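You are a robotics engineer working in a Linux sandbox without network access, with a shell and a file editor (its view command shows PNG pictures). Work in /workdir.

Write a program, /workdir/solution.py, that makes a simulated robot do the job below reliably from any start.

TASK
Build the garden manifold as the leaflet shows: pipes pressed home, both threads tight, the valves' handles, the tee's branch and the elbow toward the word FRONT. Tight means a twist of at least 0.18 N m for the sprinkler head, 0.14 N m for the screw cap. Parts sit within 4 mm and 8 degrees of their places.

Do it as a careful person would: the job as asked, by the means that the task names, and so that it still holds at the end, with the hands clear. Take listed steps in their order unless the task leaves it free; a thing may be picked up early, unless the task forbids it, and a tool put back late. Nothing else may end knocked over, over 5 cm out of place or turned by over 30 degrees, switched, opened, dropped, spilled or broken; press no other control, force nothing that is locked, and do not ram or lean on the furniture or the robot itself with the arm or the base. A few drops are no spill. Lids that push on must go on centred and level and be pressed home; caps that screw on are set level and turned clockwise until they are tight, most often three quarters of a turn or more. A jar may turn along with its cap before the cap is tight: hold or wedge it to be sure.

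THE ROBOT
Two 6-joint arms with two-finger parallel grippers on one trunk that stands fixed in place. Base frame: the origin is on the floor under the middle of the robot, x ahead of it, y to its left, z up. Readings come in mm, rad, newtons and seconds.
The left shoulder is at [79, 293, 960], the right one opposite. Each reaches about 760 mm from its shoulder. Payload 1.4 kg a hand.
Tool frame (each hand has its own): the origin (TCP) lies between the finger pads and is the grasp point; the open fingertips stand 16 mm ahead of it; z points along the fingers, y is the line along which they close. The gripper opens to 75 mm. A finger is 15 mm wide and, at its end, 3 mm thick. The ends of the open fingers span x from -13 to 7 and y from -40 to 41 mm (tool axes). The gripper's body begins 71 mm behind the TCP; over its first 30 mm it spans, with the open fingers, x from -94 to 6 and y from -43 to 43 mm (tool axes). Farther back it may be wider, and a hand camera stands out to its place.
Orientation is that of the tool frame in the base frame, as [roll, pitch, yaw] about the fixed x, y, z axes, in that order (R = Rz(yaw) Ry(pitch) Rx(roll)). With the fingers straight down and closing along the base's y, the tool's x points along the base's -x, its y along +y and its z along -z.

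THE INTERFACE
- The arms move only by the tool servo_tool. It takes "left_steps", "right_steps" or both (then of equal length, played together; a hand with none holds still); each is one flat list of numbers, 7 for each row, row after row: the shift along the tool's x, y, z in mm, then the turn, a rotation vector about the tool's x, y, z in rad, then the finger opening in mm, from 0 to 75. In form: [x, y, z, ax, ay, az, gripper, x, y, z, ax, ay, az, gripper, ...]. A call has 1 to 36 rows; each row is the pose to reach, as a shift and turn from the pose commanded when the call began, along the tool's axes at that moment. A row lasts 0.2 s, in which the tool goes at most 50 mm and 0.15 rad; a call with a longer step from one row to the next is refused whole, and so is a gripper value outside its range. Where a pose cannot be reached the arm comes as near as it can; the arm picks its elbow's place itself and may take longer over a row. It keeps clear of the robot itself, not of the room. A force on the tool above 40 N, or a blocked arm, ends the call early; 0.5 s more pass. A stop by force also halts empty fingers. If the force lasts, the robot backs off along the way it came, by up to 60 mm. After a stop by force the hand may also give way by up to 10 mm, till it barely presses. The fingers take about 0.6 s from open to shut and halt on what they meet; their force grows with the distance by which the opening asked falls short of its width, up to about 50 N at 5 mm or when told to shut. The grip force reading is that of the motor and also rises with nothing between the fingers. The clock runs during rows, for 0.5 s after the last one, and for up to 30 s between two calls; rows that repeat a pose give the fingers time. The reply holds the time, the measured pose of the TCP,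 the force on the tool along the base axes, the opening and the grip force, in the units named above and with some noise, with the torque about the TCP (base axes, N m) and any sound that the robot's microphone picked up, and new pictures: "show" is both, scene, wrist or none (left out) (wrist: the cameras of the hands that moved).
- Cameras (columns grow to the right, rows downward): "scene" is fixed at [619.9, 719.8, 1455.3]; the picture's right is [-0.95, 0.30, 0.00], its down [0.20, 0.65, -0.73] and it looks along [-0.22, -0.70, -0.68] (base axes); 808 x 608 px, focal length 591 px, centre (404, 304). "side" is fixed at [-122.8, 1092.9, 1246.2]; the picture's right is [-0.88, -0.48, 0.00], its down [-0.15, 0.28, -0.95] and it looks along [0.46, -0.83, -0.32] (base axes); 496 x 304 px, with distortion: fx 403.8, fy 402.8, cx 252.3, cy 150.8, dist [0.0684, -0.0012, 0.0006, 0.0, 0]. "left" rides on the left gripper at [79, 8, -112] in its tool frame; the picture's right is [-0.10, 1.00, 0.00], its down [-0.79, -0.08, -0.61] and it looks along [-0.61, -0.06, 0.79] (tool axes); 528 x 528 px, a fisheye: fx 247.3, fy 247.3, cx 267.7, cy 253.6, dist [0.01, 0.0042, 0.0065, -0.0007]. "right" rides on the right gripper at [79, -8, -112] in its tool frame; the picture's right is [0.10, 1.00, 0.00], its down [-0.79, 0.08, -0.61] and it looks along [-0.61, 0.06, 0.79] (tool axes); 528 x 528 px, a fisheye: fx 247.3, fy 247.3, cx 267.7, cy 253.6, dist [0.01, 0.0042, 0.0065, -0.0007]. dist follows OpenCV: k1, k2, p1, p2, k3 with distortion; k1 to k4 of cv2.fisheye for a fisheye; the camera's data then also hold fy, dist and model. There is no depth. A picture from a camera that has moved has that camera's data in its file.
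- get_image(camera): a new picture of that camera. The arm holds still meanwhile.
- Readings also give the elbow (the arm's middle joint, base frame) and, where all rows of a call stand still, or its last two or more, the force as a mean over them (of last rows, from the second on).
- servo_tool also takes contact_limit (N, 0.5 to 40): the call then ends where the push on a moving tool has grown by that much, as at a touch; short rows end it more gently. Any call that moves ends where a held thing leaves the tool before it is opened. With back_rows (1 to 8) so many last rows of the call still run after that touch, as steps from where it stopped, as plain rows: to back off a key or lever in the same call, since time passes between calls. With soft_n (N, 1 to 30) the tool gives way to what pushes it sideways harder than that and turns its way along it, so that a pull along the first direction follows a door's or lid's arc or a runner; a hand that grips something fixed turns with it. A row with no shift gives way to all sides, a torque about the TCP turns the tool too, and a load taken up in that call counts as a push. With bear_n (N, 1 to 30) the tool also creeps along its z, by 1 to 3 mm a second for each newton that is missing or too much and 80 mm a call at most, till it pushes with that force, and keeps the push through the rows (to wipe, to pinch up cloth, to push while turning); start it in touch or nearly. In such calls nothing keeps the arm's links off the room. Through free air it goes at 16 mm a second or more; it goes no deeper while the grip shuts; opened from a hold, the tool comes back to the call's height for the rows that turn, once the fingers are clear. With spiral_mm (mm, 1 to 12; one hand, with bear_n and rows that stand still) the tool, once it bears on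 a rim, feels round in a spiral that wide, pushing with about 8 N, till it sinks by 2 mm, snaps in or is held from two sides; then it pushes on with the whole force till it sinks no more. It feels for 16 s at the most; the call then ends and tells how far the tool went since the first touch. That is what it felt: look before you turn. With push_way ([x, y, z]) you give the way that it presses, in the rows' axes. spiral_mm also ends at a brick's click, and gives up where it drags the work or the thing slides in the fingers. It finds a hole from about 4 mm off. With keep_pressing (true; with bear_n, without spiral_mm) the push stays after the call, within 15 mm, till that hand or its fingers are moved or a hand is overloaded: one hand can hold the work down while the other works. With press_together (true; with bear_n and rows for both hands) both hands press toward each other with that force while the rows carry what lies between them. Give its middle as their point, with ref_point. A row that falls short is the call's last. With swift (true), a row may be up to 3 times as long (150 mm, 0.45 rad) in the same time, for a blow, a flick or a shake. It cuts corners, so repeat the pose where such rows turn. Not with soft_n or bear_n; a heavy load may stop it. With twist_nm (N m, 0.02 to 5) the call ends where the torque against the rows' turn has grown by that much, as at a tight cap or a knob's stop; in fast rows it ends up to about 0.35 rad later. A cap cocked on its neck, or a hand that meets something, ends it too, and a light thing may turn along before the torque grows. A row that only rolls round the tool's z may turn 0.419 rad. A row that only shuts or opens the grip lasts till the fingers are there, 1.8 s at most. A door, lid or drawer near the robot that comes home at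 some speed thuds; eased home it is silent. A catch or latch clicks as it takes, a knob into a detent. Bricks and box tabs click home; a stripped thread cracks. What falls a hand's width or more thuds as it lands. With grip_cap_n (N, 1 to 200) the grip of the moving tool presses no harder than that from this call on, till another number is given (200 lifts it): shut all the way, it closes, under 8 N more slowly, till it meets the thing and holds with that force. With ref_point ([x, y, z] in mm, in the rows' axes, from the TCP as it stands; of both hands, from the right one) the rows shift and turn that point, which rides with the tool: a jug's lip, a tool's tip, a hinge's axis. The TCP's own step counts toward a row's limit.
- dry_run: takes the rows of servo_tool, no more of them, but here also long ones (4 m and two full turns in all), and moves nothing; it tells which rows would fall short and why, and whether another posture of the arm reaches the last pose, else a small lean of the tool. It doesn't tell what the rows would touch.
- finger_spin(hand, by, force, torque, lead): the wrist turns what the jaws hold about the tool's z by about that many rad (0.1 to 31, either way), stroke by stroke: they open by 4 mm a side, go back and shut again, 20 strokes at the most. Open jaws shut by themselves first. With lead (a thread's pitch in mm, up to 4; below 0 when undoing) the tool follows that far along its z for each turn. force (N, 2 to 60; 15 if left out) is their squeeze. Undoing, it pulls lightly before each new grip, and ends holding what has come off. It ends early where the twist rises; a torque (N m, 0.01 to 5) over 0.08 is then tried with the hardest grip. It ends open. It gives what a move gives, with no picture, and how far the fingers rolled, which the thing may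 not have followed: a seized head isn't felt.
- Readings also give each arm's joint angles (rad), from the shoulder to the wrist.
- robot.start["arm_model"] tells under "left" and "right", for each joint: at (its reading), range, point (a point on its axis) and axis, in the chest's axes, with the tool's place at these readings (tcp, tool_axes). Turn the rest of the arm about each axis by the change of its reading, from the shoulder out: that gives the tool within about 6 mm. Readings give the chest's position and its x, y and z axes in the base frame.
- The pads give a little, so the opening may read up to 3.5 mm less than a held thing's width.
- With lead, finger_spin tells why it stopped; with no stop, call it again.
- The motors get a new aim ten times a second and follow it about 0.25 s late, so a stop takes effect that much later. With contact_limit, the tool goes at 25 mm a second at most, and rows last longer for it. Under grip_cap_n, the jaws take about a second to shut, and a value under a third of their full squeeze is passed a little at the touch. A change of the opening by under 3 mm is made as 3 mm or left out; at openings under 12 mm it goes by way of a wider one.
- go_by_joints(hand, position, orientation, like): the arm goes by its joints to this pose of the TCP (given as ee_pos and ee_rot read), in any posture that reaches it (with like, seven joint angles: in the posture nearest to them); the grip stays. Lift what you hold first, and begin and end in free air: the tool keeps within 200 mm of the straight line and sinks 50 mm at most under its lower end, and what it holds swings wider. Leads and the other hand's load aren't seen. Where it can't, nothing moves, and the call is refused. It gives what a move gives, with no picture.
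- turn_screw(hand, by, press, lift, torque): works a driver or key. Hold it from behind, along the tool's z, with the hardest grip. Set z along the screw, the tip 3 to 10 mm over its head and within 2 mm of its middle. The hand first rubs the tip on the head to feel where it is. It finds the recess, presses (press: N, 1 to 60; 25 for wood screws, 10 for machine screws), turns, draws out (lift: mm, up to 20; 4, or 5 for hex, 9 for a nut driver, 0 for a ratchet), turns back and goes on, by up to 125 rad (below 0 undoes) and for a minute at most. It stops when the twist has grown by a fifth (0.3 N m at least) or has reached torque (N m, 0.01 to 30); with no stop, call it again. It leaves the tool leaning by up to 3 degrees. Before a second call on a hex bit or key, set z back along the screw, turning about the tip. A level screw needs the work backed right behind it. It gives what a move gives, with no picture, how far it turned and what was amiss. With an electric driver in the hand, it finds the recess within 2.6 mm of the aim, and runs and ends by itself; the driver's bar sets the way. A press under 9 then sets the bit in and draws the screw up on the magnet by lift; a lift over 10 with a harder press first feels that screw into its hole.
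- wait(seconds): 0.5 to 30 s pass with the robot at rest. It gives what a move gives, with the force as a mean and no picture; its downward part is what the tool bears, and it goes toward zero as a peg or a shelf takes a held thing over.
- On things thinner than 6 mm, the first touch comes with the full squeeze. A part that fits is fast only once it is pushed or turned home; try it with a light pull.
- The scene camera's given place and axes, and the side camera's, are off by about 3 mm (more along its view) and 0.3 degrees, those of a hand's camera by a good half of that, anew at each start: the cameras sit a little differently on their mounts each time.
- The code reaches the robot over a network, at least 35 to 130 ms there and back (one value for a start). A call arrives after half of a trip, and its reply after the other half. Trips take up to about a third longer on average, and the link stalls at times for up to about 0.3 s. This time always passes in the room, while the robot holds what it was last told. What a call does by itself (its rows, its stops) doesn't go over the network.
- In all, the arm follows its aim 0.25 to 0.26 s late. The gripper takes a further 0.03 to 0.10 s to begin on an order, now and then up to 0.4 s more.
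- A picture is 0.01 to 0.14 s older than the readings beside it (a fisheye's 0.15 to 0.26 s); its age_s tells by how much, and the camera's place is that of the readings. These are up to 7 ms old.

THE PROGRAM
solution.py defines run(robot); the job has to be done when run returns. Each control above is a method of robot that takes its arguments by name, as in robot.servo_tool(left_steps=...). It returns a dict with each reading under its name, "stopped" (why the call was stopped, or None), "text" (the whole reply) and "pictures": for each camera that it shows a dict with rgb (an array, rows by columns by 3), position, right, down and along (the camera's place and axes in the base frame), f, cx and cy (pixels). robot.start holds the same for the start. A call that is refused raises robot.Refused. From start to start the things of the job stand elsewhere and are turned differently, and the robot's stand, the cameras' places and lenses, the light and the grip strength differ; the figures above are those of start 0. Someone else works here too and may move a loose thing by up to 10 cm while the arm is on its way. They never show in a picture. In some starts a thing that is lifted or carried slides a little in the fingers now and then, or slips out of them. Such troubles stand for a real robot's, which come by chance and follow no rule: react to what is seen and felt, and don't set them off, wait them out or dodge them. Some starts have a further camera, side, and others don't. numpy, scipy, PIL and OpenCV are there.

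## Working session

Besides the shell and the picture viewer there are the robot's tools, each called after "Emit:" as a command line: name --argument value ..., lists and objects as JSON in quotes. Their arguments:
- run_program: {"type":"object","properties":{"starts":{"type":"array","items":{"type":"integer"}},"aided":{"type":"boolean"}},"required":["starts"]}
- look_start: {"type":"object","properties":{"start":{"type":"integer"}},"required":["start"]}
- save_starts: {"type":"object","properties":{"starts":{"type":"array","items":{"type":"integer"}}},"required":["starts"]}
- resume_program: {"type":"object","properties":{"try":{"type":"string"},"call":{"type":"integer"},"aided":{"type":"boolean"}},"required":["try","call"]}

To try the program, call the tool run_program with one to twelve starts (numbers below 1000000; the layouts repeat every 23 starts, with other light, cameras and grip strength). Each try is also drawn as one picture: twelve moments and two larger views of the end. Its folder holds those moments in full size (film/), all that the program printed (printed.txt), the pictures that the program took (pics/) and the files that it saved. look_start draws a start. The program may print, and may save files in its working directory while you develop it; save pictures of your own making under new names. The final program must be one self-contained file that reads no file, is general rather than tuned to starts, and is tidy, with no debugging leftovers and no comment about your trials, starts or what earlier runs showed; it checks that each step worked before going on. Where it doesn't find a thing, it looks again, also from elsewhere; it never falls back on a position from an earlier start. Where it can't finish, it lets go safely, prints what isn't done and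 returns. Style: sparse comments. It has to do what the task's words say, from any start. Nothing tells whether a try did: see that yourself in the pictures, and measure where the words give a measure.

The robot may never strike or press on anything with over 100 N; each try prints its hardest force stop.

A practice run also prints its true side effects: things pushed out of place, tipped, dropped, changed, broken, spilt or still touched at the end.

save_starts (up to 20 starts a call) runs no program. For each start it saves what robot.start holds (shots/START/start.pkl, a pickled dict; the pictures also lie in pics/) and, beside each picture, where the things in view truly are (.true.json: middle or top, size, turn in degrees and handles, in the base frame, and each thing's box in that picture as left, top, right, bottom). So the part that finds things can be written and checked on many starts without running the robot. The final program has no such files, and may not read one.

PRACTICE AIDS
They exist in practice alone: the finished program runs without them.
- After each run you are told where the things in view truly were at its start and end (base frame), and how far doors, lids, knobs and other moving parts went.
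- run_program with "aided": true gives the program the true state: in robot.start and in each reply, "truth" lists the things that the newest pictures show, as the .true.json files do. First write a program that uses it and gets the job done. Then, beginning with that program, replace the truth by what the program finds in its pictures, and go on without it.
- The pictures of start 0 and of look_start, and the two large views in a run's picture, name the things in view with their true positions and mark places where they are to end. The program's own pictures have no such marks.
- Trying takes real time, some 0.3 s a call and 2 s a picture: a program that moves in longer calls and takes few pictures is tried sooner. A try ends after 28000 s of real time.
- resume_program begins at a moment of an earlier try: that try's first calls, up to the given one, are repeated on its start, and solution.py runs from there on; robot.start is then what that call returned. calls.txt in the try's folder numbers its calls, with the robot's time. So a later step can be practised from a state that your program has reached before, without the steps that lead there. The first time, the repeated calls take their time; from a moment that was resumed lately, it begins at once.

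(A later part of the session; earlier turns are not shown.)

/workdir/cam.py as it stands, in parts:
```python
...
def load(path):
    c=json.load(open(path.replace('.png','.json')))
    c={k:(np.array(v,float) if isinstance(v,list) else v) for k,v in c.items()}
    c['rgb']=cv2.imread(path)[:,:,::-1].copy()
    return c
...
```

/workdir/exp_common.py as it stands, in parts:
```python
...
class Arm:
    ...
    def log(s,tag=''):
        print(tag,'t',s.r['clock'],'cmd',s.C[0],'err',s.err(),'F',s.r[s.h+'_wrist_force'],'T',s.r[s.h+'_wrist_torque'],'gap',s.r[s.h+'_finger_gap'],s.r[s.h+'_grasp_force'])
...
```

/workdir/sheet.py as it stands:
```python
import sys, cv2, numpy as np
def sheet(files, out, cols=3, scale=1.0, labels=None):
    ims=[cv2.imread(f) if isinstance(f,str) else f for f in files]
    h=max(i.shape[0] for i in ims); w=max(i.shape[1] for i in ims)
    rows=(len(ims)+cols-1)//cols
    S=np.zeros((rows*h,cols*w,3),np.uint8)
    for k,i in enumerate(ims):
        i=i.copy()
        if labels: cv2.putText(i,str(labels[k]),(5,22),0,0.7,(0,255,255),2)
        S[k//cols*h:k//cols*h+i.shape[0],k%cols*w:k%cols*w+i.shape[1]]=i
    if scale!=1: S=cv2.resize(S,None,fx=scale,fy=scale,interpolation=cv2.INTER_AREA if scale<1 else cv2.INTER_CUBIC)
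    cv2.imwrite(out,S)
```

```bash
cd /workdir; cat src/a_geometry.py src/b_shapes.py src/c_camera.py models_dev.py dev.py
```

```text
import cv2
import numpy as np
from scipy.spatial.transform import Rotation

UP = np.array([0.0, 0.0, 1.0])
DEG = np.pi / 180


# ---------------------------------------------------------------- rigid poses (4 x 4, mm)

def unit(v):
    v = np.asarray(v, float)
    return v / np.maximum(np.linalg.norm(v, axis=-1, keepdims=True), 1e-12)


def norm(v):
    return np.linalg.norm(v, axis=-1)


def dot(a, b):
    return np.einsum('...i,...i->...', a, b)


def wrap(angle):
    return (angle + np.pi) % (2 * np.pi) - np.pi


def pose(shift=(0, 0, 0), rotation=np.eye(3)):
    shift, rotation = np.asarray(shift, float), np.asarray(rotation, float)
    T = np.zeros(np.broadcast_shapes(shift.shape[:-1], rotation.shape[:-2]) + (4, 4))
    T[..., :3, :3], T[..., :3, 3], T[..., 3, 3] = rotation, shift, 1
    return T


def turn(axis, angle):
    """Pose turned about axis 0, 1 or 2; angle may be an array."""
    angle = np.asarray(angle, float)
    T = np.zeros(angle.shape + (4, 4)) + np.eye(4)
    i, j = (axis + 1) % 3, (axis + 2) % 3
    T[..., i, i] = T[..., j, j] = np.cos(angle)
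    T[..., j, i], T[..., i, j] = np.sin(angle), -np.sin(angle)
    return T


def inverse(T):
    R = np.swapaxes(T[..., :3, :3], -1, -2)
    return pose(-(R @ T[..., :3, 3:])[..., 0], R)


def apply(T, points):
    return np.asarray(points, float) @ np.swapaxes(T[..., :3, :3], -1, -2) + (
        T[..., None, :3, 3] if T.ndim > 2 else T[:3, 3])


def nudged(T, step):
    """T shifted by step[:3] and turned about its own origin by step[3:], in base axes."""
    return pose(T[:3, 3] + step[:3], Rotation.from_rotvec(step[3:]).as_matrix() @ T[:3, :3])


def offset(T, start):
    """The step that nudges start into T."""
    return np.r_[T[:3, 3] - start[:3, 3], Rotation.from_matrix(T[:3, :3] @ start[:3, :3].T).as_rotvec()]


def shifted(T, shift):
    return pose(T[..., :3, 3] + shift, T[..., :3, :3])


def angle_between(a, b):
    return np.arccos(np.clip(dot(unit(a), unit(b)), -1, 1))


# ---------------------------------------------------------------- shapes

(TABLE, WOOD, PLANK, GREY, BLACK, WHITE, YELLOW, ORANGE, GREEN, RED, BLUE, BRASS, HOLE, STEEL, ROBOT,
 UNKNOWN) = range(16)


def lathe(sections, origin=(0, 0, 0), axis=UP, bores=(0, 0)):
    """Cones on one axis, each (from, to, radius, radius, material); bores show as dark discs on the ends."""
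    origin, axis = np.array(origin, float), np.array(axis, float)
    ends = (sections[0][0], sections[-1][1])
    discs = [(z - 0.03, z + 0.03, r, r, HOLE) for z, r in zip(ends, bores) if r]
    return [('cone', origin + a * axis, origin + b * axis, ra, rb, material)
            for a, b, ra, rb, material in list(sections) + discs]


def block(lower, upper, material):
    """Convex solid between two polygons with the same number of corners."""
    return [('block', np.array(lower, float), np.array(upper, float), material)]


def box(x, y, z, material):
    corners = [(x[0], y[0]), (x[1], y[0]), (x[1], y[1]), (x[0], y[1])]
    return block([c + (z[0],) for c in corners], [c + (z[1],) for c in corners], material)


def hexagon(z, radius, material, x=0.0):
    corners = [(x + radius * np.sin(k * np.pi / 3), radius * np.cos(k * np.pi / 3)) for k in range(6)]
    return block([c + (z[0],) for c in corners], [c + (z[1],) for c in corners], material)


class Shape:
    """A union of cones and convex blocks, which can be ray-cast and outlined."""

    def __init__(self, solids):
        cones = [s[1:] for s in solids if s[0] == 'cone']
        blocks = [s[1:] for s in solids if s[0] == 'block']
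        self.a, b = (np.array([c[k] for c in cones]).reshape(-1, 3) for k in (0, 1))
        self.ra, self.rb = (np.array([c[k] for c in cones], float) for k in (2, 3))
        self.axis, self.length = unit(b - self.a), norm(b - self.a)
        self.side = unit(np.cross(self.axis, [0.48, 0.6, 0.64]))
        self.material = np.array([s[-1] for s in cones + blocks])
        centres = list((self.a + b) / 2)
        radii = list(np.hypot(self.length / 2, np.maximum(self.ra, self.rb)))
        self.planes, edges = np.zeros((len(blocks), 8, 4)) + [0, 0, 1, 1e5], []
        for k, (lower, upper, _) in enumerate(blocks):
            corners, n = np.r_[lower, upper], len(lower)
            middle = corners.mean(0)
            faces = [lower, upper] + [corners[[i, (i + 1) % n, (i + 1) % n + n, i + n]] for i in range(n)]
            for f, face in enumerate(faces):
                normal = unit(np.cross(face, np.roll(face, -1, 0)).sum(0))
                normal *= np.sign(normal @ (face.mean(0) - middle))
                self.planes[k, f] = [*normal, (face @ normal).max()]
            for i in range(n):
                edges += [(lower[i], lower[i - 1]), (upper[i], upper[i - 1]), (lower[i], upper[i])]
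            centres.append(middle)
            radii.append(norm(corners - middle).max())
        self.edges = np.array(edges).reshape(-1, 2, 3)
        self.centres, self.radii = np.array(centres), np.array(radii)
        self.points = self.lines(None, 2.5)[0]
        self.centre = (self.points.min(0) + self.points.max(0)) / 2
        self.radius = norm(self.points - self.centre).max()

    def cast(self, eye, rays):
        """Distance, solid and face that each ray meets first."""
        distance, solid, face = np.full(len(rays), np.inf), np.full(len(rays), -1), np.zeros(len(rays), int)
        to = self.centres - eye
        reach = dot(to, to) - (self.radii + 0.1) ** 2
        ray, hit = np.nonzero(rays @ to.T > np.where(reach > 0, np.sqrt(np.abs(reach)), -np.inf))
        cone = hit < len(self.a)
        t, f = np.empty(len(ray)), np.empty(len(ray), int)
        with np.errstate(all='ignore'):
            t[cone], f[cone] = self.cast_cones(eye, rays[ray[cone]], hit[cone])
            planes = self.planes[hit[~cone] - len(self.a)]
            slope = dot(planes[..., :3], rays[ray[~cone], None]) + 1e-12
            cross = (planes[..., 3] - planes[..., :3] @ eye) / slope
            enter, leave = np.where(slope < 0, cross, -np.inf), np.where(slope > 0, cross, np.inf).min(1)
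            t[~cone] = np.where((enter.max(1) < leave) & (enter.max(1) > 0), enter.max(1), np.inf)
            f[~cone] = enter.argmax(1) + 3
        order = np.argsort(-t)[np.count_nonzero(np.isinf(t)):]
        distance[ray[order]], solid[ray[order]], face[ray[order]] = t[order], hit[order], f[order]
        return distance, solid, face

    def cast_cones(self, eye, d, k):
        o, u, ra, rb, length = eye - self.a[k], self.axis[k], self.ra[k], self.rb[k], self.length[k]
        oz, dz, od, oo, slope = dot(o, u), dot(d, u), dot(o, d), dot(o, o), (rb - ra) / length
        r0 = ra + slope * oz
        a, b, c = 1 - dz * dz * (1 + slope * slope), od - oz * dz - slope * dz * r0, oo - oz * oz - r0 * r0
        t = (-b - np.sqrt(b * b - a * c)) / a
        z = oz + t * dz
        options = [np.where((z >= 0) & (z <= length) & (t > 0), t, np.inf)]
        for z, r in ((0, ra), (length, rb)):
            t = (z - oz) / dz
            options.append(np.where((oo + 2 * t * od + t * t - z * z <= r * r) & (t > 0), t, np.inf))
        return np.min(options, 0), np.argmin(options, 0)

    def lines(self, eye, spacing):
        """Points and tangents on all rims and edges, and on the cones' flanks as seen from eye."""
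        def spread(lengths):
            counts = np.round(lengths / spacing).astype(int)
            index = np.repeat(np.arange(len(counts)), counts)
            return index, ((np.arange(counts.sum()) - (np.cumsum(counts) - counts)[index] + 0.5)
                           / counts[index])[:, None]

        other, b = np.cross(self.axis, self.side), self.a + self.axis * self.length[:, None]
        points, tangents, segments = [], [], [self.edges]
        for centre, r, share in ((self.a, self.ra, 1.0), (b, self.rb, 1.0)):
            k, s = spread(2 * np.pi * r * share)
            cos, sin = np.cos(2 * np.pi * s), np.sin(2 * np.pi * s)
            points.append(centre[k] + r[k, None] * (cos * self.side[k] + sin * other[k]))
            tangents.append(cos * other[k] - sin * self.side[k])
        if eye is not None:
            o = eye - self.a
            oz = dot(o, self.axis)
            out = o - oz[:, None] * self.axis
            cos = (self.ra + (self.rb - self.ra) / self.length * oz) / np.maximum(norm(out), 1e-6)
            seen, out = np.abs(cos) < 1, unit(out)
            for sign in (-1, 1):
                way = cos[:, None] * out + sign * np.sqrt(np.abs(1 - cos ** 2))[:, None] * np.cross(self.axis, out)
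                segments.append(np.stack([self.a + self.ra[:, None] * way, b + self.rb[:, None] * way], 1)[seen])
        start, end = np.concatenate(segments).transpose(1, 0, 2)
        k, s = spread(norm(end - start))
        return (np.concatenate(points + [start[k] + s * (end - start)[k]]),
                np.concatenate(tangents + [unit(end - start)[k]]))


# ---------------------------------------------------------------- cameras

class View:
    """A picture with its lens; T is the camera's pose."""

    def __init__(self, picture):
        axes = np.column_stack([picture[k] for k in ('right', 'down', 'along')])
        self.T = pose(picture['position'], Rotation.from_matrix(axes).as_matrix())
        self.focal = np.array([picture['f'], picture.get('fy', picture['f'])])
        self.middle = np.array([picture['cx'], picture['cy']])
        self.fisheye = picture.get('model') == 'fisheye'
        self.dist = np.array(picture.get('dist', np.zeros(5)), float)
        self.rgb = np.asarray(picture['rgb'], np.float32)
        self.size = np.array(self.rgb.shape[1::-1])

    @property
    def eye(self):
        return self.T[:3, 3]

    def project(self, points, T=None):
        p = apply(inverse(self.T if T is None else T), points)
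        xy, z, k = p[..., :2], p[..., 2:], self.dist
        if self.fisheye:
            r = norm(xy)[..., None] + 1e-9
            angle = np.arctan2(r, z)
            a = np.minimum(angle, 1.3) ** 2
            xy = xy / r * angle * (1 + a * (k[0] + a * (k[1] + a * (k[2] + a * k[3]))))
        else:
            xy = xy / np.maximum(z, 1e-3)
            a = np.minimum(dot(xy, xy), 1.0)[..., None]
            xy = xy * (1 + a * (k[0] + a * k[1]))
        return xy * self.focal + self.middle

    def rays(self, pixels):
        xy, k = (np.asarray(pixels, float) - self.middle) / self.focal, self.dist
        bent = r = norm(xy)[..., None] + 1e-9
        for _ in range(4):
            a = np.minimum(r, 1.3) ** 2
            r = bent / (1 + a * (k[0] + a * (k[1] + self.fisheye * a * (k[2] + a * k[3]))))
        angle = r if self.fisheye else np.arctan(r)
        return np.concatenate([xy / bent * np.sin(angle), np.cos(angle)], -1) @ self.T[:3, :3].T

    def inside(self, pixels, margin=3):
        good = ((pixels > margin) & (pixels < self.size - 1 - margin)).all(-1)
        return good & (norm(pixels - self.middle) < 272 - margin) if self.fisheye else good


def sample(image, pixels):
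    flat = np.asarray(pixels, np.float32).reshape(-1, 2)
    padded = np.resize(flat, (len(flat) // 1024 + 1, 1024, 2))
    values = cv2.remap(image, padded, None, cv2.INTER_LINEAR, borderMode=cv2.BORDER_REPLICATE)
    return values.reshape((-1,) + image.shape[2:])[:len(flat)].reshape(pixels.shape[:-1] + image.shape[2:])
D=dict(pr=10.75,pb=8.5,fr=13.5,fb=11.0,
 v_n0=14,v_n1=27,v_nr=19.7,v_br=19,v_b1=53,v_c1=57,v_hz=39,v_sr=8,v_h0=25,v_h1=36.5,v_hr=10.5,v_w=4.5,v_l=26,v_l0=29,
 t_b0=3,t_b1=11,t_z=39,t_y=40,e_z=40,e_y=40,e_R=13.5,
 a_h0=24,a_h1=32,a_hr=17.9,a_tr=10.4,a_b=7,a_top=46,
 o_1=24,o_2=29,o_r=7.8,o_b=5,
 s_r=15.7,s_1=18,s_2=24,s_nr=9,s_3=32,s_sr=5,s_4=40.5,s_5=42.5,s_dr=12,
 c_r=15.8,c_h=19,se_h=28,w_r=15.5,w_b=11,
 H_t=20,H_z=34,H_top=73,H_1=-164,H_2=-82,H_3=0,H_4=82,H_5=164,H_h0=72,H_h1=80,H_hr=16,H_tr=10.4,H_b=7,H_tt=93.5,H_l=39,H_b0=-224,H_b1=-205,H_br=13.5,H_w0=205,H_w1=220,H_wr=13.5,H_x=230,H_y=50,
 F_x=115,F_y=112,P_x=125,P_y=62,B_t=9)
def build(D):
    g=type('G',(),D); FR=g.fr; out={}
    def pipe(L,m): return lathe([(0,L,g.pr,g.pr,m)],bores=(g.pb,g.pb))
    out['long pipe']=pipe(115,WHITE); out['short pipe']=pipe(80,GREY); out['stub pipe']=pipe(62,BLACK)
    F=(0,-1,0)
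    def valve(m):
        return (lathe([(0,g.v_n0,FR,FR,GREY),(g.v_n0,g.v_n1,g.v_nr,g.v_nr,BLACK),(g.v_n1,g.v_b1,g.v_br,g.v_br,GREY),(g.v_b1,g.v_c1,g.v_br,FR,GREY),(g.v_c1,78,FR,FR,GREY)],bores=(g.fb,g.fb))
          +lathe([(15,g.v_h0,g.v_sr,g.v_sr,GREY),(g.v_h0,g.v_h1,g.v_hr,g.v_hr,m)],(0,0,g.v_hz),F)+box((-g.v_w,g.v_w),(-g.v_h1+.1,-g.v_l0),(g.v_hz-g.v_l,g.v_hz+g.v_l),m))
    out['blue-handled stop valve']=valve(BLUE); out['red-handled stop valve']=valve(RED)
    out['banded tee']=lathe([(0,g.t_b0,FR,FR,GREY),(g.t_b0,g.t_b1,FR+.3,FR+.3,BLACK),(g.t_b1,78,FR,FR,GREY)],bores=(g.fb,g.fb))+lathe([(0,g.t_y,FR,FR,GREY)],(0,0,g.t_z),F,(0,g.fb))
    e=lathe([(0,g.e_z-g.e_R,FR,FR,GREY)],bores=(g.fb,0))+lathe([(g.e_R,g.e_y,FR,FR,GREY)],(0,0,g.e_z),F,(0,g.fb))
    for a in (15,45,75):
        a=a*DEG; c=np.array([0,-g.e_R+g.e_R*np.cos(a),g.e_z-g.e_R+g.e_R*np.sin(a)]); h=(g.e_R+FR)*np.tan(15*DEG)*.95
        e+=lathe([(-h,h,FR-.2,FR-.2,GREY)],c,(0,-np.sin(a),np.cos(a)))
    out['spout elbow']=e
    out['threaded adaptor']=lathe([(0,g.a_h0,FR,FR,GREY),(g.a_h1,g.a_top,g.a_tr,g.a_tr,GREY)],bores=(g.fb,g.a_b))+hexagon((g.a_h0,g.a_h1),g.a_hr,GREY)
    out['hose tail']=lathe([(0,g.o_1,FR,FR,ORANGE),(g.o_1,g.o_2,FR,g.o_r,ORANGE),(g.o_2,55,g.o_r,g.o_r,ORANGE)],bores=(g.fb,g.o_b))
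    out['sprinkler head']=lathe([(0,g.s_1,g.s_r,g.s_r,GREEN),(g.s_1,g.s_2,g.s_r,g.s_nr,GREEN),(g.s_2,g.s_3,g.s_nr,g.s_nr,GREEN),(g.s_3,g.s_4,g.s_sr,g.s_sr,ORANGE),(g.s_4,g.s_5,g.s_dr,g.s_dr,ORANGE),(g.s_5,45,g.s_dr,1,ORANGE)],bores=(10,0))
    out['screw cap']=lathe([(0,g.c_h,g.c_r,g.c_r,YELLOW)],bores=(10,0))
    out['stop end']=lathe([(0,g.se_h,FR,FR,WHITE),(g.se_h,30,FR,1,WHITE)],bores=(g.fb,0))
    out['rubber washer']=lathe([(0,3,g.w_r,g.w_r,BLACK)],bores=(g.w_b,g.w_b))
    h=box((-g.H_x,g.H_x),(-g.H_y,g.H_y),(0,g.H_t),PLANK); X=(1,0,0)
    xs=[g.H_1,g.H_2,g.H_3,g.H_4,g.H_5]
    h+=lathe([(g.H_b0,g.H_b1,g.H_br,g.H_br,BRASS),(g.H_b1,g.H_w0,g.pr,g.pr,BLACK)]+[(x-g.H_l,x+g.H_l,FR,FR,GREY) for x in xs]+[(g.H_w0,g.H_w1,g.H_wr,g.H_wr,WHITE)],(0,0,g.H_z),X)
    for x in xs[:4]: h+=lathe([(g.H_z,g.H_top,FR,FR,GREY)],(x,0,0),bores=(0,g.fb))
    h+=lathe([(g.H_z,g.H_h0,FR,FR,GREY),(g.H_h1,g.H_tt,g.H_tr,g.H_tr,GREY)],(xs[4],0,0),bores=(0,g.H_b))+hexagon((g.H_h0,g.H_h1),g.H_hr,GREY,xs[4])
    out['manifold header']=h
    out['fboard']=box((-g.F_x,g.F_x),(-g.F_y,g.F_y),(0,g.B_t),WOOD)
    out['pboard']=box((-g.P_x,g.P_x),(-g.P_y,g.P_y),(0,g.B_t),WOOD)
    return {k:Shape(v) for k,v in out.items()}
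import glob,pickle,json,sys,time
for f in sorted(glob.glob('/workdir/src/*.py')): exec(compile(open(f).read(),f,'exec'))
np.set_printoptions(precision=2,suppress=True,linewidth=170)
from sheet import sheet
```

```bash
cd /workdir; cat kin.py exp_common.py solution.py sheet.py cam.py zoom.py
```

```text
import numpy as np
from scipy.spatial.transform import Rotation as Rot
SIDE={'left':1.0,'right':-1.0}
LO=np.array([-2.5,-1.536,0.30,-1.536,0.035,-2.059]); HI=np.array([2.5,2.059,3.054,1.536,3.107,2.059])
FORE=np.hypot(245,60); BEND=np.arctan2(60,245)
def Rz(a): c,s=np.cos(a),np.sin(a); return np.array([[c,-s,0],[s,c,0],[0,0,1.]])
def Ry(a): c,s=np.cos(a),np.sin(a); return np.array([[c,0,s],[0,1,0],[-s,0,c]])
def Rx(a): c,s=np.cos(a),np.sin(a); return np.array([[1,0,0],[0,c,-s],[0,s,c]])
DOWN=np.diag([-1.,1,-1])
def tool(heading,tilt): return Rz(heading)@Ry(-tilt)@DOWN
def fk(h,q):
    """q: bearing, shoulder, elbow, wrist pitch, wrist swing (about outward x, pi/2 neutral), roll (about z up)"""
    R=Rz(q[0]); p=np.array([60,300*SIDE[h],960.])+R@[20,0,0]; pts=[p]
    p=p+R@Ry(q[1])@[0,0,264]; pts.append(p)
    p=p+R@Ry(q[1]+q[2]-BEND)@[0,0,FORE]; pts.append(p)
    R=R@Ry(q[1]+q[2]+q[3]-np.pi); p=p+R@[0,0,-74]; pts.append(p)
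    R=R@Rx(q[4]-np.pi/2)@Rz(q[5]); p=p+R@[-44,0,-166.3]
    return p,R@DOWN,pts
def from_reading(h,a):
    s=SIDE[h]; return np.array([-s*a[0],a[1],a[3],a[4],np.pi/2+s*(a[5]-np.pi/2),s*a[6]])
def ik(h,p,R):
    w=p-166.3*R[:,2]-44*R[:,0]-[60,300*SIDE[h],960]
    b=np.arctan2(w[1],w[0]); M=Rz(-b)@R@DOWN
    pitch=np.arctan2(M[0,2],M[2,2]); swing=np.arcsin(-M[1,2]); roll=np.arctan2(M[1,0],M[1,1])
    r=np.hypot(w[0],w[1])-20+74*np.sin(pitch); z=w[2]+74*np.cos(pitch); d=np.hypot(r,z)
    c=(d*d-264**2-FORE**2)/(2*264*FORE)
    e=np.arccos(np.clip(c,-1,1)); s=np.arctan2(r,z)-np.arctan2(FORE*np.sin(e),264+FORE*np.cos(e))
    q=np.array([b,s,e+BEND,pitch+np.pi-s-e-BEND,swing+np.pi/2,roll])
    return q,264+FORE-d
def ok(h,p,R,m=0.05,slack=8):
    q,sl=ik(h,np.array(p,float),R); return sl>slack and (q>LO+m).all() and (q<HI-m).all()
import numpy as np, pickle, json, time
from scipy.spatial.transform import Rotation as Rot
np.set_printoptions(precision=2,suppress=True,linewidth=170)
def pose(r,h):
    return np.array(r[h+'_ee_pos']), Rot.from_euler('xyz',r[h+'_ee_rot']).as_matrix()
class Arm:
    def __init__(s,robot,h):
        s.robot,s.h=robot,h; s.r=robot.start; s.C=pose(s.r,h); s.g=75
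    def rows(s,poses,show='none',**kw):
        p,R=s.C; rows=[]
        for p2,R2 in poses:
            rows+=list(R.T@(np.array(p2)-p))+list(Rot.from_matrix(R.T@R2).as_rotvec())+[s.g]
        s.r=s.robot.servo_tool(**{s.h+'_steps':[float(x) for x in rows]},show=show,**kw)
        s.C=np.array(poses[-1][0],float),poses[-1][1]
        if s.r['stopped'] or 'out of reach' in s.r['text']:
            print('STOP',s.r['stopped'],[l for l in s.r['text'].split('\n') if 'reach' in l]); s.C=pose(s.r,s.h)
        return s.r
    def go(s,p2,R2=None,hold=1,v=40,**kw):
        p,R=s.C; R2=R if R2 is None else R2; p2=np.array(p2,float)
        w=Rot.from_matrix(R2@R.T).as_rotvec()
        n=int(max(np.linalg.norm(p2-p)/v,np.linalg.norm(w)/0.12))+1
        return s.rows([(p+(p2-p)*min(i/n,1),Rot.from_rotvec(w*min(i/n,1)).as_matrix()@R) for i in range(1,n+1+hold)],**kw)
    def err(s):
        p,R=pose(s.r,s.h); return np.r_[p-s.C[0],np.degrees(Rot.from_matrix(R@s.C[1].T).as_rotvec())]
    def log(s,tag=''):
        print(tag,'t',s.r['clock'],'cmd',s.C[0],'err',s.err(),'F',s.r[s.h+'_wrist_force'],'T',s.r[s.h+'_wrist_torque'],'gap',s.r[s.h+'_finger_gap'],s.r[s.h+'_grasp_force'])
LOG=[]
def snap(A,tag=''):
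    r=A.robot.get_image(camera=A.h)
    LOG.append(dict(tag=tag,hand=A.h,pic=r['pictures'][A.h],pose=pose(A.r,A.h),truth=r.get('truth'),gap=A.r[A.h+'_finger_gap'],F=A.r[A.h+'_wrist_force']))
    return LOG[-1]
def dump(): pickle.dump(LOG,open('log.pkl','wb'))
import numpy as np
from scipy.spatial.transform import Rotation as Rot
SIDE={'left':1.0,'right':-1.0}
LO=np.array([-2.5,-1.536,0.30,-1.536,0.035,-2.059]); HI=np.array([2.5,2.059,3.054,1.536,3.107,2.059])
FORE=np.hypot(245,60); BEND=np.arctan2(60,245)
def Rz(a): c,s=np.cos(a),np.sin(a); return np.array([[c,-s,0],[s,c,0],[0,0,1.]])
def Ry(a): c,s=np.cos(a),np.sin(a); return np.array([[c,0,s],[0,1,0],[-s,0,c]])
def Rx(a): c,s=np.cos(a),np.sin(a); return np.array([[1,0,0],[0,c,-s],[0,s,c]])
DOWN=np.diag([-1.,1,-1])
def tool(heading,tilt): return Rz(heading)@Ry(-tilt)@DOWN
def fk(h,q):
    """q: bearing, shoulder, elbow, wrist pitch, wrist swing (about outward x, pi/2 neutral), roll (about z up)"""
    R=Rz(q[0]); p=np.array([60,300*SIDE[h],960.])+R@[20,0,0]; pts=[p]
    p=p+R@Ry(q[1])@[0,0,264]; pts.append(p)
    p=p+R@Ry(q[1]+q[2]-BEND)@[0,0,FORE]; pts.append(p)
    R=R@Ry(q[1]+q[2]+q[3]-np.pi); p=p+R@[0,0,-74]; pts.append(p)
    R=R@Rx(q[4]-np.pi/2)@Rz(q[5]); p=p+R@[-44,0,-166.3]
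    return p,R@DOWN,pts
def from_reading(h,a):
    s=SIDE[h]; return np.array([-s*a[0],a[1],a[3],a[4],np.pi/2+s*(a[5]-np.pi/2),s*a[6]])
def ik(h,p,R):
    w=p-166.3*R[:,2]-44*R[:,0]-[60,300*SIDE[h],960]
    b=np.arctan2(w[1],w[0]); M=Rz(-b)@R@DOWN
    pitch=np.arctan2(M[0,2],M[2,2]); swing=np.arcsin(-M[1,2]); roll=np.arctan2(M[1,0],M[1,1])
    r=np.hypot(w[0],w[1])-20+74*np.sin(pitch); z=w[2]+74*np.cos(pitch); d=np.hypot(r,z)
    c=(d*d-264**2-FORE**2)/(2*264*FORE)
    e=np.arccos(np.clip(c,-1,1)); s=np.arctan2(r,z)-np.arctan2(FORE*np.sin(e),264+FORE*np.cos(e))
    q=np.array([b,s,e+BEND,pitch+np.pi-s-e-BEND,swing+np.pi/2,roll])
    return q,264+FORE-d
def ok(h,p,R,m=0.05,slack=8):
    q,sl=ik(h,np.array(p,float),R); return sl>slack and (q>LO+m).all() and (q<HI-m).all()
import numpy as np, pickle, json, time
from scipy.spatial.transform import Rotation as Rot
np.set_printoptions(precision=2,suppress=True,linewidth=170)
def pose(r,h):
    return np.array(r[h+'_ee_pos']), Rot.from_euler('xyz',r[h+'_ee_rot']).as_matrix()
class Arm:
    def __init__(s,robot,h):
        s.robot,s.h=robot,h; s.r=robot.start; s.C=pose(s.r,h); s.g=75
    def rows(s,poses,show='none',**kw):
        p,R=s.C; rows=[]
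        for p2,R2 in poses:
            rows+=list(R.T@(np.array(p2)-p))+list(Rot.from_matrix(R.T@R2).as_rotvec())+[s.g]
        s.r=s.robot.servo_tool(**{s.h+'_steps':[float(x) for x in rows]},show=show,**kw)
        s.C=np.array(poses[-1][0],float),poses[-1][1]
        if s.r['stopped'] or 'out of reach' in s.r['text']:
            print('STOP',s.r['stopped'],[l for l in s.r['text'].split('\n') if 'reach' in l]); s.C=pose(s.r,s.h)
        return s.r
    def go(s,p2,R2=None,hold=1,v=40,**kw):
        p,R=s.C; R2=R if R2 is None else R2; p2=np.array(p2,float)
        w=Rot.from_matrix(R2@R.T).as_rotvec()
        n=int(max(np.linalg.norm(p2-p)/v,np.linalg.norm(w)/0.12))+1
        return s.rows([(p+(p2-p)*min(i/n,1),Rot.from_rotvec(w*min(i/n,1)).as_matrix()@R) for i in range(1,n+1+hold)],**kw)
    def err(s):
        p,R=pose(s.r,s.h); return np.r_[p-s.C[0],np.degrees(Rot.from_matrix(R@s.C[1].T).as_rotvec())]
    def log(s,tag=''):
        print(tag,'t',s.r['clock'],'cmd',s.C[0],'err',s.err(),'F',s.r[s.h+'_wrist_force'],'T',s.r[s.h+'_wrist_torque'],'gap',s.r[s.h+'_finger_gap'],s.r[s.h+'_grasp_force'])
LOG=[]
def snap(A,tag=''):
    r=A.robot.get_image(camera=A.h)
    LOG.append(dict(tag=tag,hand=A.h,pic=r['pictures'][A.h],pose=pose(A.r,A.h),truth=r.get('truth'),gap=A.r[A.h+'_finger_gap'],F=A.r[A.h+'_wrist_force']))
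    return LOG[-1]
def dump(): pickle.dump(LOG,open('log.pkl','wb'))
def run(robot):
    T={t['name']:t for t in robot.start['truth']}
    w=np.array(T['rubber washer']['centre']); H=T['manifold header']; hc=np.array(H['centre']); a=np.radians(H['yaw']); u=np.array([np.cos(a),np.sin(a),0])
    if u[1]>0: u=-u
    Ls,Rs=Arm(robot,'left'),Arm(robot,'right')
    def view(A,p,heading,tilt,tag=''):
        R=tool(np.radians(heading),np.radians(tilt))
        if not ok(A.h,p,R): return
        A.go(p,R,hold=2); snap(A,tag)
    view(Ls,[330,420,1000],0,20); view(Rs,[330,-420,1000],0,20)
    A=Rs; x,y=w[:2]
    view(A,[x+120,y-90,950],0,15,'over')
    view(A,[x+120,y-90,880],0,15,'over')
    for dx,dy,z,hd,tl in [(40,0,805,0,10),(40,-60,805,0,10),(40,-120,805,0,10),(40,-120,810,0,35),(40,-60,810,0,35),(40,0,810,0,35),(100,-20,830,0,35),(110,-80,830,0,35),(110,-140,830,30,35),(175,-110,840,30,35),(175,-55,840,0,35),(175,0,840,-30,35),(175,0,850,0,15),(175,-55,850,0,60),(175,-90,850,50,55),(175,-90,850,80,45),(100,-90,850,80,45)]:
        view(A,[x+dx,y+dy,z],hd,tl,'fit')
    view(A,[x+60,y,930],20,30)
    for k,z,hd,tl in [(2,850,20,35),(2,850,50,55),(1,850,30,35),(0,850,40,45),(1,920,30,45),(0,950,40,45)]:
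        p=hc+u*80*k; p[2]=z; view(A,p,hd,tl,'header')
    view(A,[330,-300,1000],0,20)
    A=Ls; x,y=x,y+636
    view(A,[x+100,y,980],0,15,'over')
    for dx,dy,z,hd,tl in [(100,0,900,0,15),(0,30,880,0,35),(70,-20,880,0,35),(160,30,880,0,35),(160,-20,880,30,50)]:
        view(A,[x+dx,y+dy,z],hd,tl,'pipes')
    for k,z,hd,tl in [(-2,930,-10,25),(-2,850,-10,25),(-2,850,-40,55),(-1,850,-20,35),(0,850,-30,45),(-1,920,-30,45),(0,950,-30,45)]:
        p=hc+u*80*k; p[2]=z; view(A,p,hd,tl,'header')
    dump()
import sys, cv2, numpy as np
def sheet(files, out, cols=3, scale=1.0, labels=None):
    ims=[cv2.imread(f) if isinstance(f,str) else f for f in files]
    h=max(i.shape[0] for i in ims); w=max(i.shape[1] for i in ims)
    rows=(len(ims)+cols-1)//cols
    S=np.zeros((rows*h,cols*w,3),np.uint8)
    for k,i in enumerate(ims):
        i=i.copy()
        if labels: cv2.putText(i,str(labels[k]),(5,22),0,0.7,(0,255,255),2)
        S[k//cols*h:k//cols*h+i.shape[0],k%cols*w:k%cols*w+i.shape[1]]=i
    if scale!=1: S=cv2.resize(S,None,fx=scale,fy=scale,interpolation=cv2.INTER_AREA if scale<1 else cv2.INTER_CUBIC)
    cv2.imwrite(out,S)
import numpy as np, json, cv2, pickle
def load(path):
    c=json.load(open(path.replace('.png','.json')))
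    c={k:(np.array(v,float) if isinstance(v,list) else v) for k,v in c.items()}
    c['rgb']=cv2.imread(path)[:,:,::-1].copy()
    return c
def ray(c,uv):
    uv=np.atleast_2d(np.array(uv,float))
    K=np.array([[c['f'],0,c['cx']],[0,c.get('fy',c['f']),c['cy']],[0,0,1.]])
    if c.get('model')=='fisheye':
        n=cv2.fisheye.undistortPoints(uv[:,None],K,np.array(c['dist'],float))[:,0]
    else:
        n=cv2.undistortPoints(uv[:,None],K,np.array(c.get('dist',np.zeros(5)),float))[:,0]
    d=n[:,:1]*c['right']+n[:,1:]*c['down']+c['along']
    return d/np.linalg.norm(d,axis=1,keepdims=True)
def onz(c,uv,z):
    d=ray(c,uv); return c['position']+d*((z-c['position'][2])/d[:,2])[:,None]
def proj(c,P):
    P=np.atleast_2d(P)-c['position']
    x,y,z=P@c['right'],P@c['down'],P@c['along']
    if c.get('model')=='fisheye':
        r=np.hypot(x,y)+1e-9; t=np.arctan2(r,z); k=c['dist']
        s=t*(1+k[0]*t**2+k[1]*t**4+k[2]*t**6+k[3]*t**8)/r
        a,b=x*s,y*s
    else:
        a,b=x/z,y/z
        if 'dist' in c:
            k=c['dist']; r2=a*a+b*b; s=1+k[0]*r2+k[1]*r2**2+k[4]*r2**3
            a,b=a*s+2*k[2]*a*b+k[3]*(r2+2*a*a),b*s+k[2]*(r2+2*b*b)+2*k[3]*a*b
    return np.c_[a*c['f']+c['cx'],b*c.get('fy',c['f'])+c['cy']]
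def tri(cs,uvs):
    A=np.zeros((3,3));b=np.zeros(3)
    for c,uv in zip(cs,uvs):
        d=ray(c,uv)[0]; M=np.eye(3)-np.outer(d,d); A+=M;b+=M@c['position']
    return np.linalg.solve(A,b)
from cam import *; from sheet import *
def zoom(c,uv,half=0.25,n=380,up=(0,0,1)):
    d=ray(c,uv)[0]; r=np.cross(d,up); r/=np.linalg.norm(r); dn=np.cross(d,r)
    a,b=np.meshgrid(np.linspace(-half,half,n),np.linspace(-half,half,n))
    P=c['position']+100*(d+a[...,None]*r+b[...,None]*dn)
    q=proj(c,P.reshape(-1,3)).reshape(n,n,2).astype(np.float32)
    im=cv2.remap(np.ascontiguousarray(c['rgb'][:,:,::-1]),q[...,0],q[...,1],cv2.INTER_CUBIC)
    return (255*(im/255.)**0.7).astype(np.uint8)
```

View /workdir/start0/pics/000_scene.png

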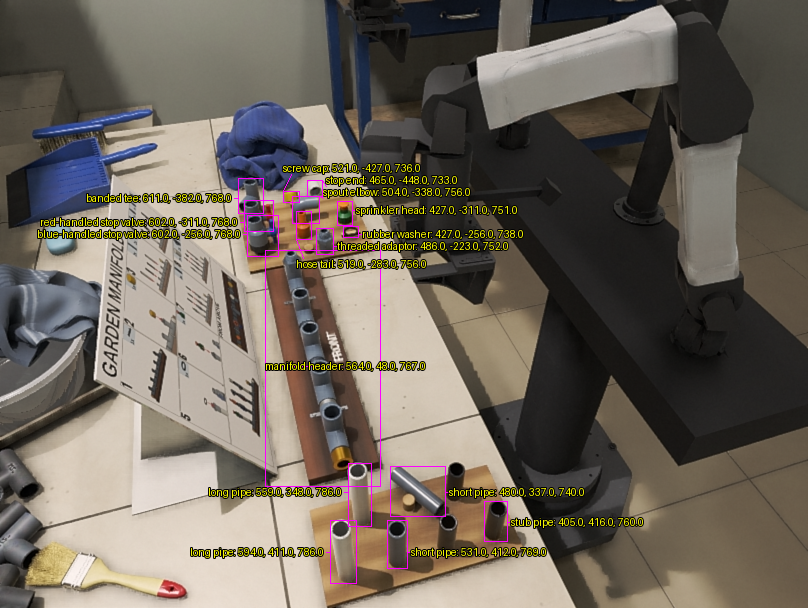

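```bash
cd /workdir; cat > t1.py <<'E'
from dev import *
L=pickle.load(open('runs/006_start28/log.pkl','rb'))
print(len(L)); print([ (i,l['tag'],l['hand'][0]) for i,l in enumerate(L)])
print({k:v for k,v in L[3]['pic'].items() if k!='rgb'})
for t in L[3]['truth']: print(t)
sheet([L[i]['pic']['rgb'][:,:,::-1] for i in (2,3,7,11,21,24)],'v/a.png',3,1)
E
python t1.py
```

```text
40
[(0, '', 'l'), (1, '', 'r'), (2, 'over', 'r'), (3, 'over', 'r'), (4, 'fit', 'r'), (5, 'fit', 'r'), (6, 'fit', 'r'), (7, 'fit', 'r'), (8, 'fit', 'r'), (9, 'fit', 'r'), (10, 'fit', 'r'), (11, 'fit', 'r'), (12, 'fit', 'r'), (13, 'fit', 'r'), (14, 'fit', 'r'), (15, 'fit', 'r'), (16, 'fit', 'r'), (17, 'fit', 'r'), (18, 'fit', 'r'), (19, '', 'r'), (20, 'header', 'r'), (21, 'header', 'r'), (22, 'header', 'r'), (23, 'header', 'r'), (24, 'header', 'r'), (25, 'header', 'r'), (26, '', 'r'), (27, 'over', 'l'), (28, 'pipes', 'l'), (29, 'pipes', 'l'), (30, 'pipes', 'l'), (31, 'pipes', 'l'), (32, 'pipes', 'l'), (33, 'header', 'l'), (34, 'header', 'l'), (35, 'header', 'l'), (36, 'header', 'l'), (37, 'header', 'l'), (38, 'header', 'l'), (39, 'header', 'l')]
{'position': array([ 342.3, -456.8,  975.5]), 'right': array([-0.1 ,  0.99, -0.03]), 'down': array([0.59, 0.08, 0.81]), 'along': array([ 0.8 ,  0.06, -0.59]), 'f': 247.3, 'cx': 267.7, 'cy': 253.6, 'fy': 247.3, 'dist': array([ 0.01,  0.  ,  0.01, -0.  ]), 'model': 'fisheye', 'age_s': 0.206}
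{'name': 'manifold header', 'centre': [410.0, -53.0, 767.0], 'size': [460.0, 100.0, 94.0], 'yaw': 110.0, 'tilt': 0, 'foot_top_z': [720.0, 813.0]}
{'name': 'threaded adaptor', 'centre': [419.0, -328.0, 752.0], 'size': [31.0, 36.0, 46.0], 'yaw': -90.0, 'tilt': 0, 'foot_top_z': [729.0, 775.0]}
{'name': 'rubber washer', 'centre': [327.0, -356.0, 738.0], 'size': [31.0, 31.0, 3.0], 'yaw': -90.0, 'tilt': 0, 'foot_top_z': [737.0, 740.0]}
{'name': 'blue-handled stop valve', 'centre': [521.0, -343.0, 768.0], 'size': [40.0, 56.0, 78.0], 'yaw': -67.0, 'tilt': 0, 'foot_top_z': [729.0, 807.0]}
{'name': 'red-handled stop valve', 'centre': [502.0, -411.0, 768.0], 'size': [40.0, 56.0, 78.0], 'yaw': -90.0, 'tilt': 0, 'foot_top_z': [729.0, 807.0]}
{'name': 'banded tee', 'centre': [498.0, -466.0, 768.0], 'size': [27.0, 54.0, 78.0], 'yaw': -90.0, 'tilt': 0, 'foot_top_z': [729.0, 807.0]}
{'name': 'hose tail', 'centre': [419.0, -383.0, 756.0], 'size': [27.0, 27.0, 55.0], 'yaw': -90.0, 'tilt': 0, 'foot_top_z': [729.0, 784.0]}
{'name': 'spout elbow', 'centre': [404.0, -438.0, 756.0], 'size': [27.0, 54.0, 54.0], 'yaw': -90.0, 'tilt': 4, 'foot_top_z': [727.0, 784.0]}
{'name': 'stop end', 'centre': [360.0, -513.0, 744.0], 'size': [27.0, 27.0, 30.0], 'yaw': -134.0, 'tilt': 0, 'foot_top_z': [729.0, 758.0]}
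{'name': 'long pipe', 'centre': [529.0, 327.0, 786.0], 'size': [22.0, 22.0, 115.0], 'yaw': -81.0, 'tilt': 0, 'foot_top_z': [729.0, 844.0]}
{'name': 'short pipe', 'centre': [466.0, 316.0, 769.0], 'size': [22.0, 22.0, 80.0], 'yaw': -81.0, 'tilt': 0, 'foot_top_z': [729.0, 809.0]}
{'name': 'short pipe', 'centre': [458.0, 224.0, 740.0], 'size': [22.0, 22.0, 80.0], 'yaw': 80.0, 'tilt': 90, 'foot_top_z': [729.0, 751.0]}
{'name': 'long pipe', 'centre': [507.0, 258.0, 786.0], 'size': [22.0, 22.0, 115.0], 'yaw': -81.0, 'tilt': 0, 'foot_top_z': [729.0, 844.0]}
{'name': 'sprinkler head', 'centre': [327.0, -411.0, 751.0], 'size': [32.0, 32.0, 45.0], 'yaw': -90.0, 'tilt': 0, 'foot_top_z': [729.0, 774.0]}
{'name': 'screw cap', 'centre': [437.0, -526.0, 737.0], 'size': [32.0, 32.0, 19.0], 'yaw': -29.0, 'tilt': 35, 'foot_top_z': [716.0, 757.0]}
{'name': 'stub pipe', 'centre': [342.0, 296.0, 760.0], 'size': [22.0, 22.0, 62.0], 'yaw': -81.0, 'tilt': 0, 'foot_top_z': [729.0, 791.0]}
```

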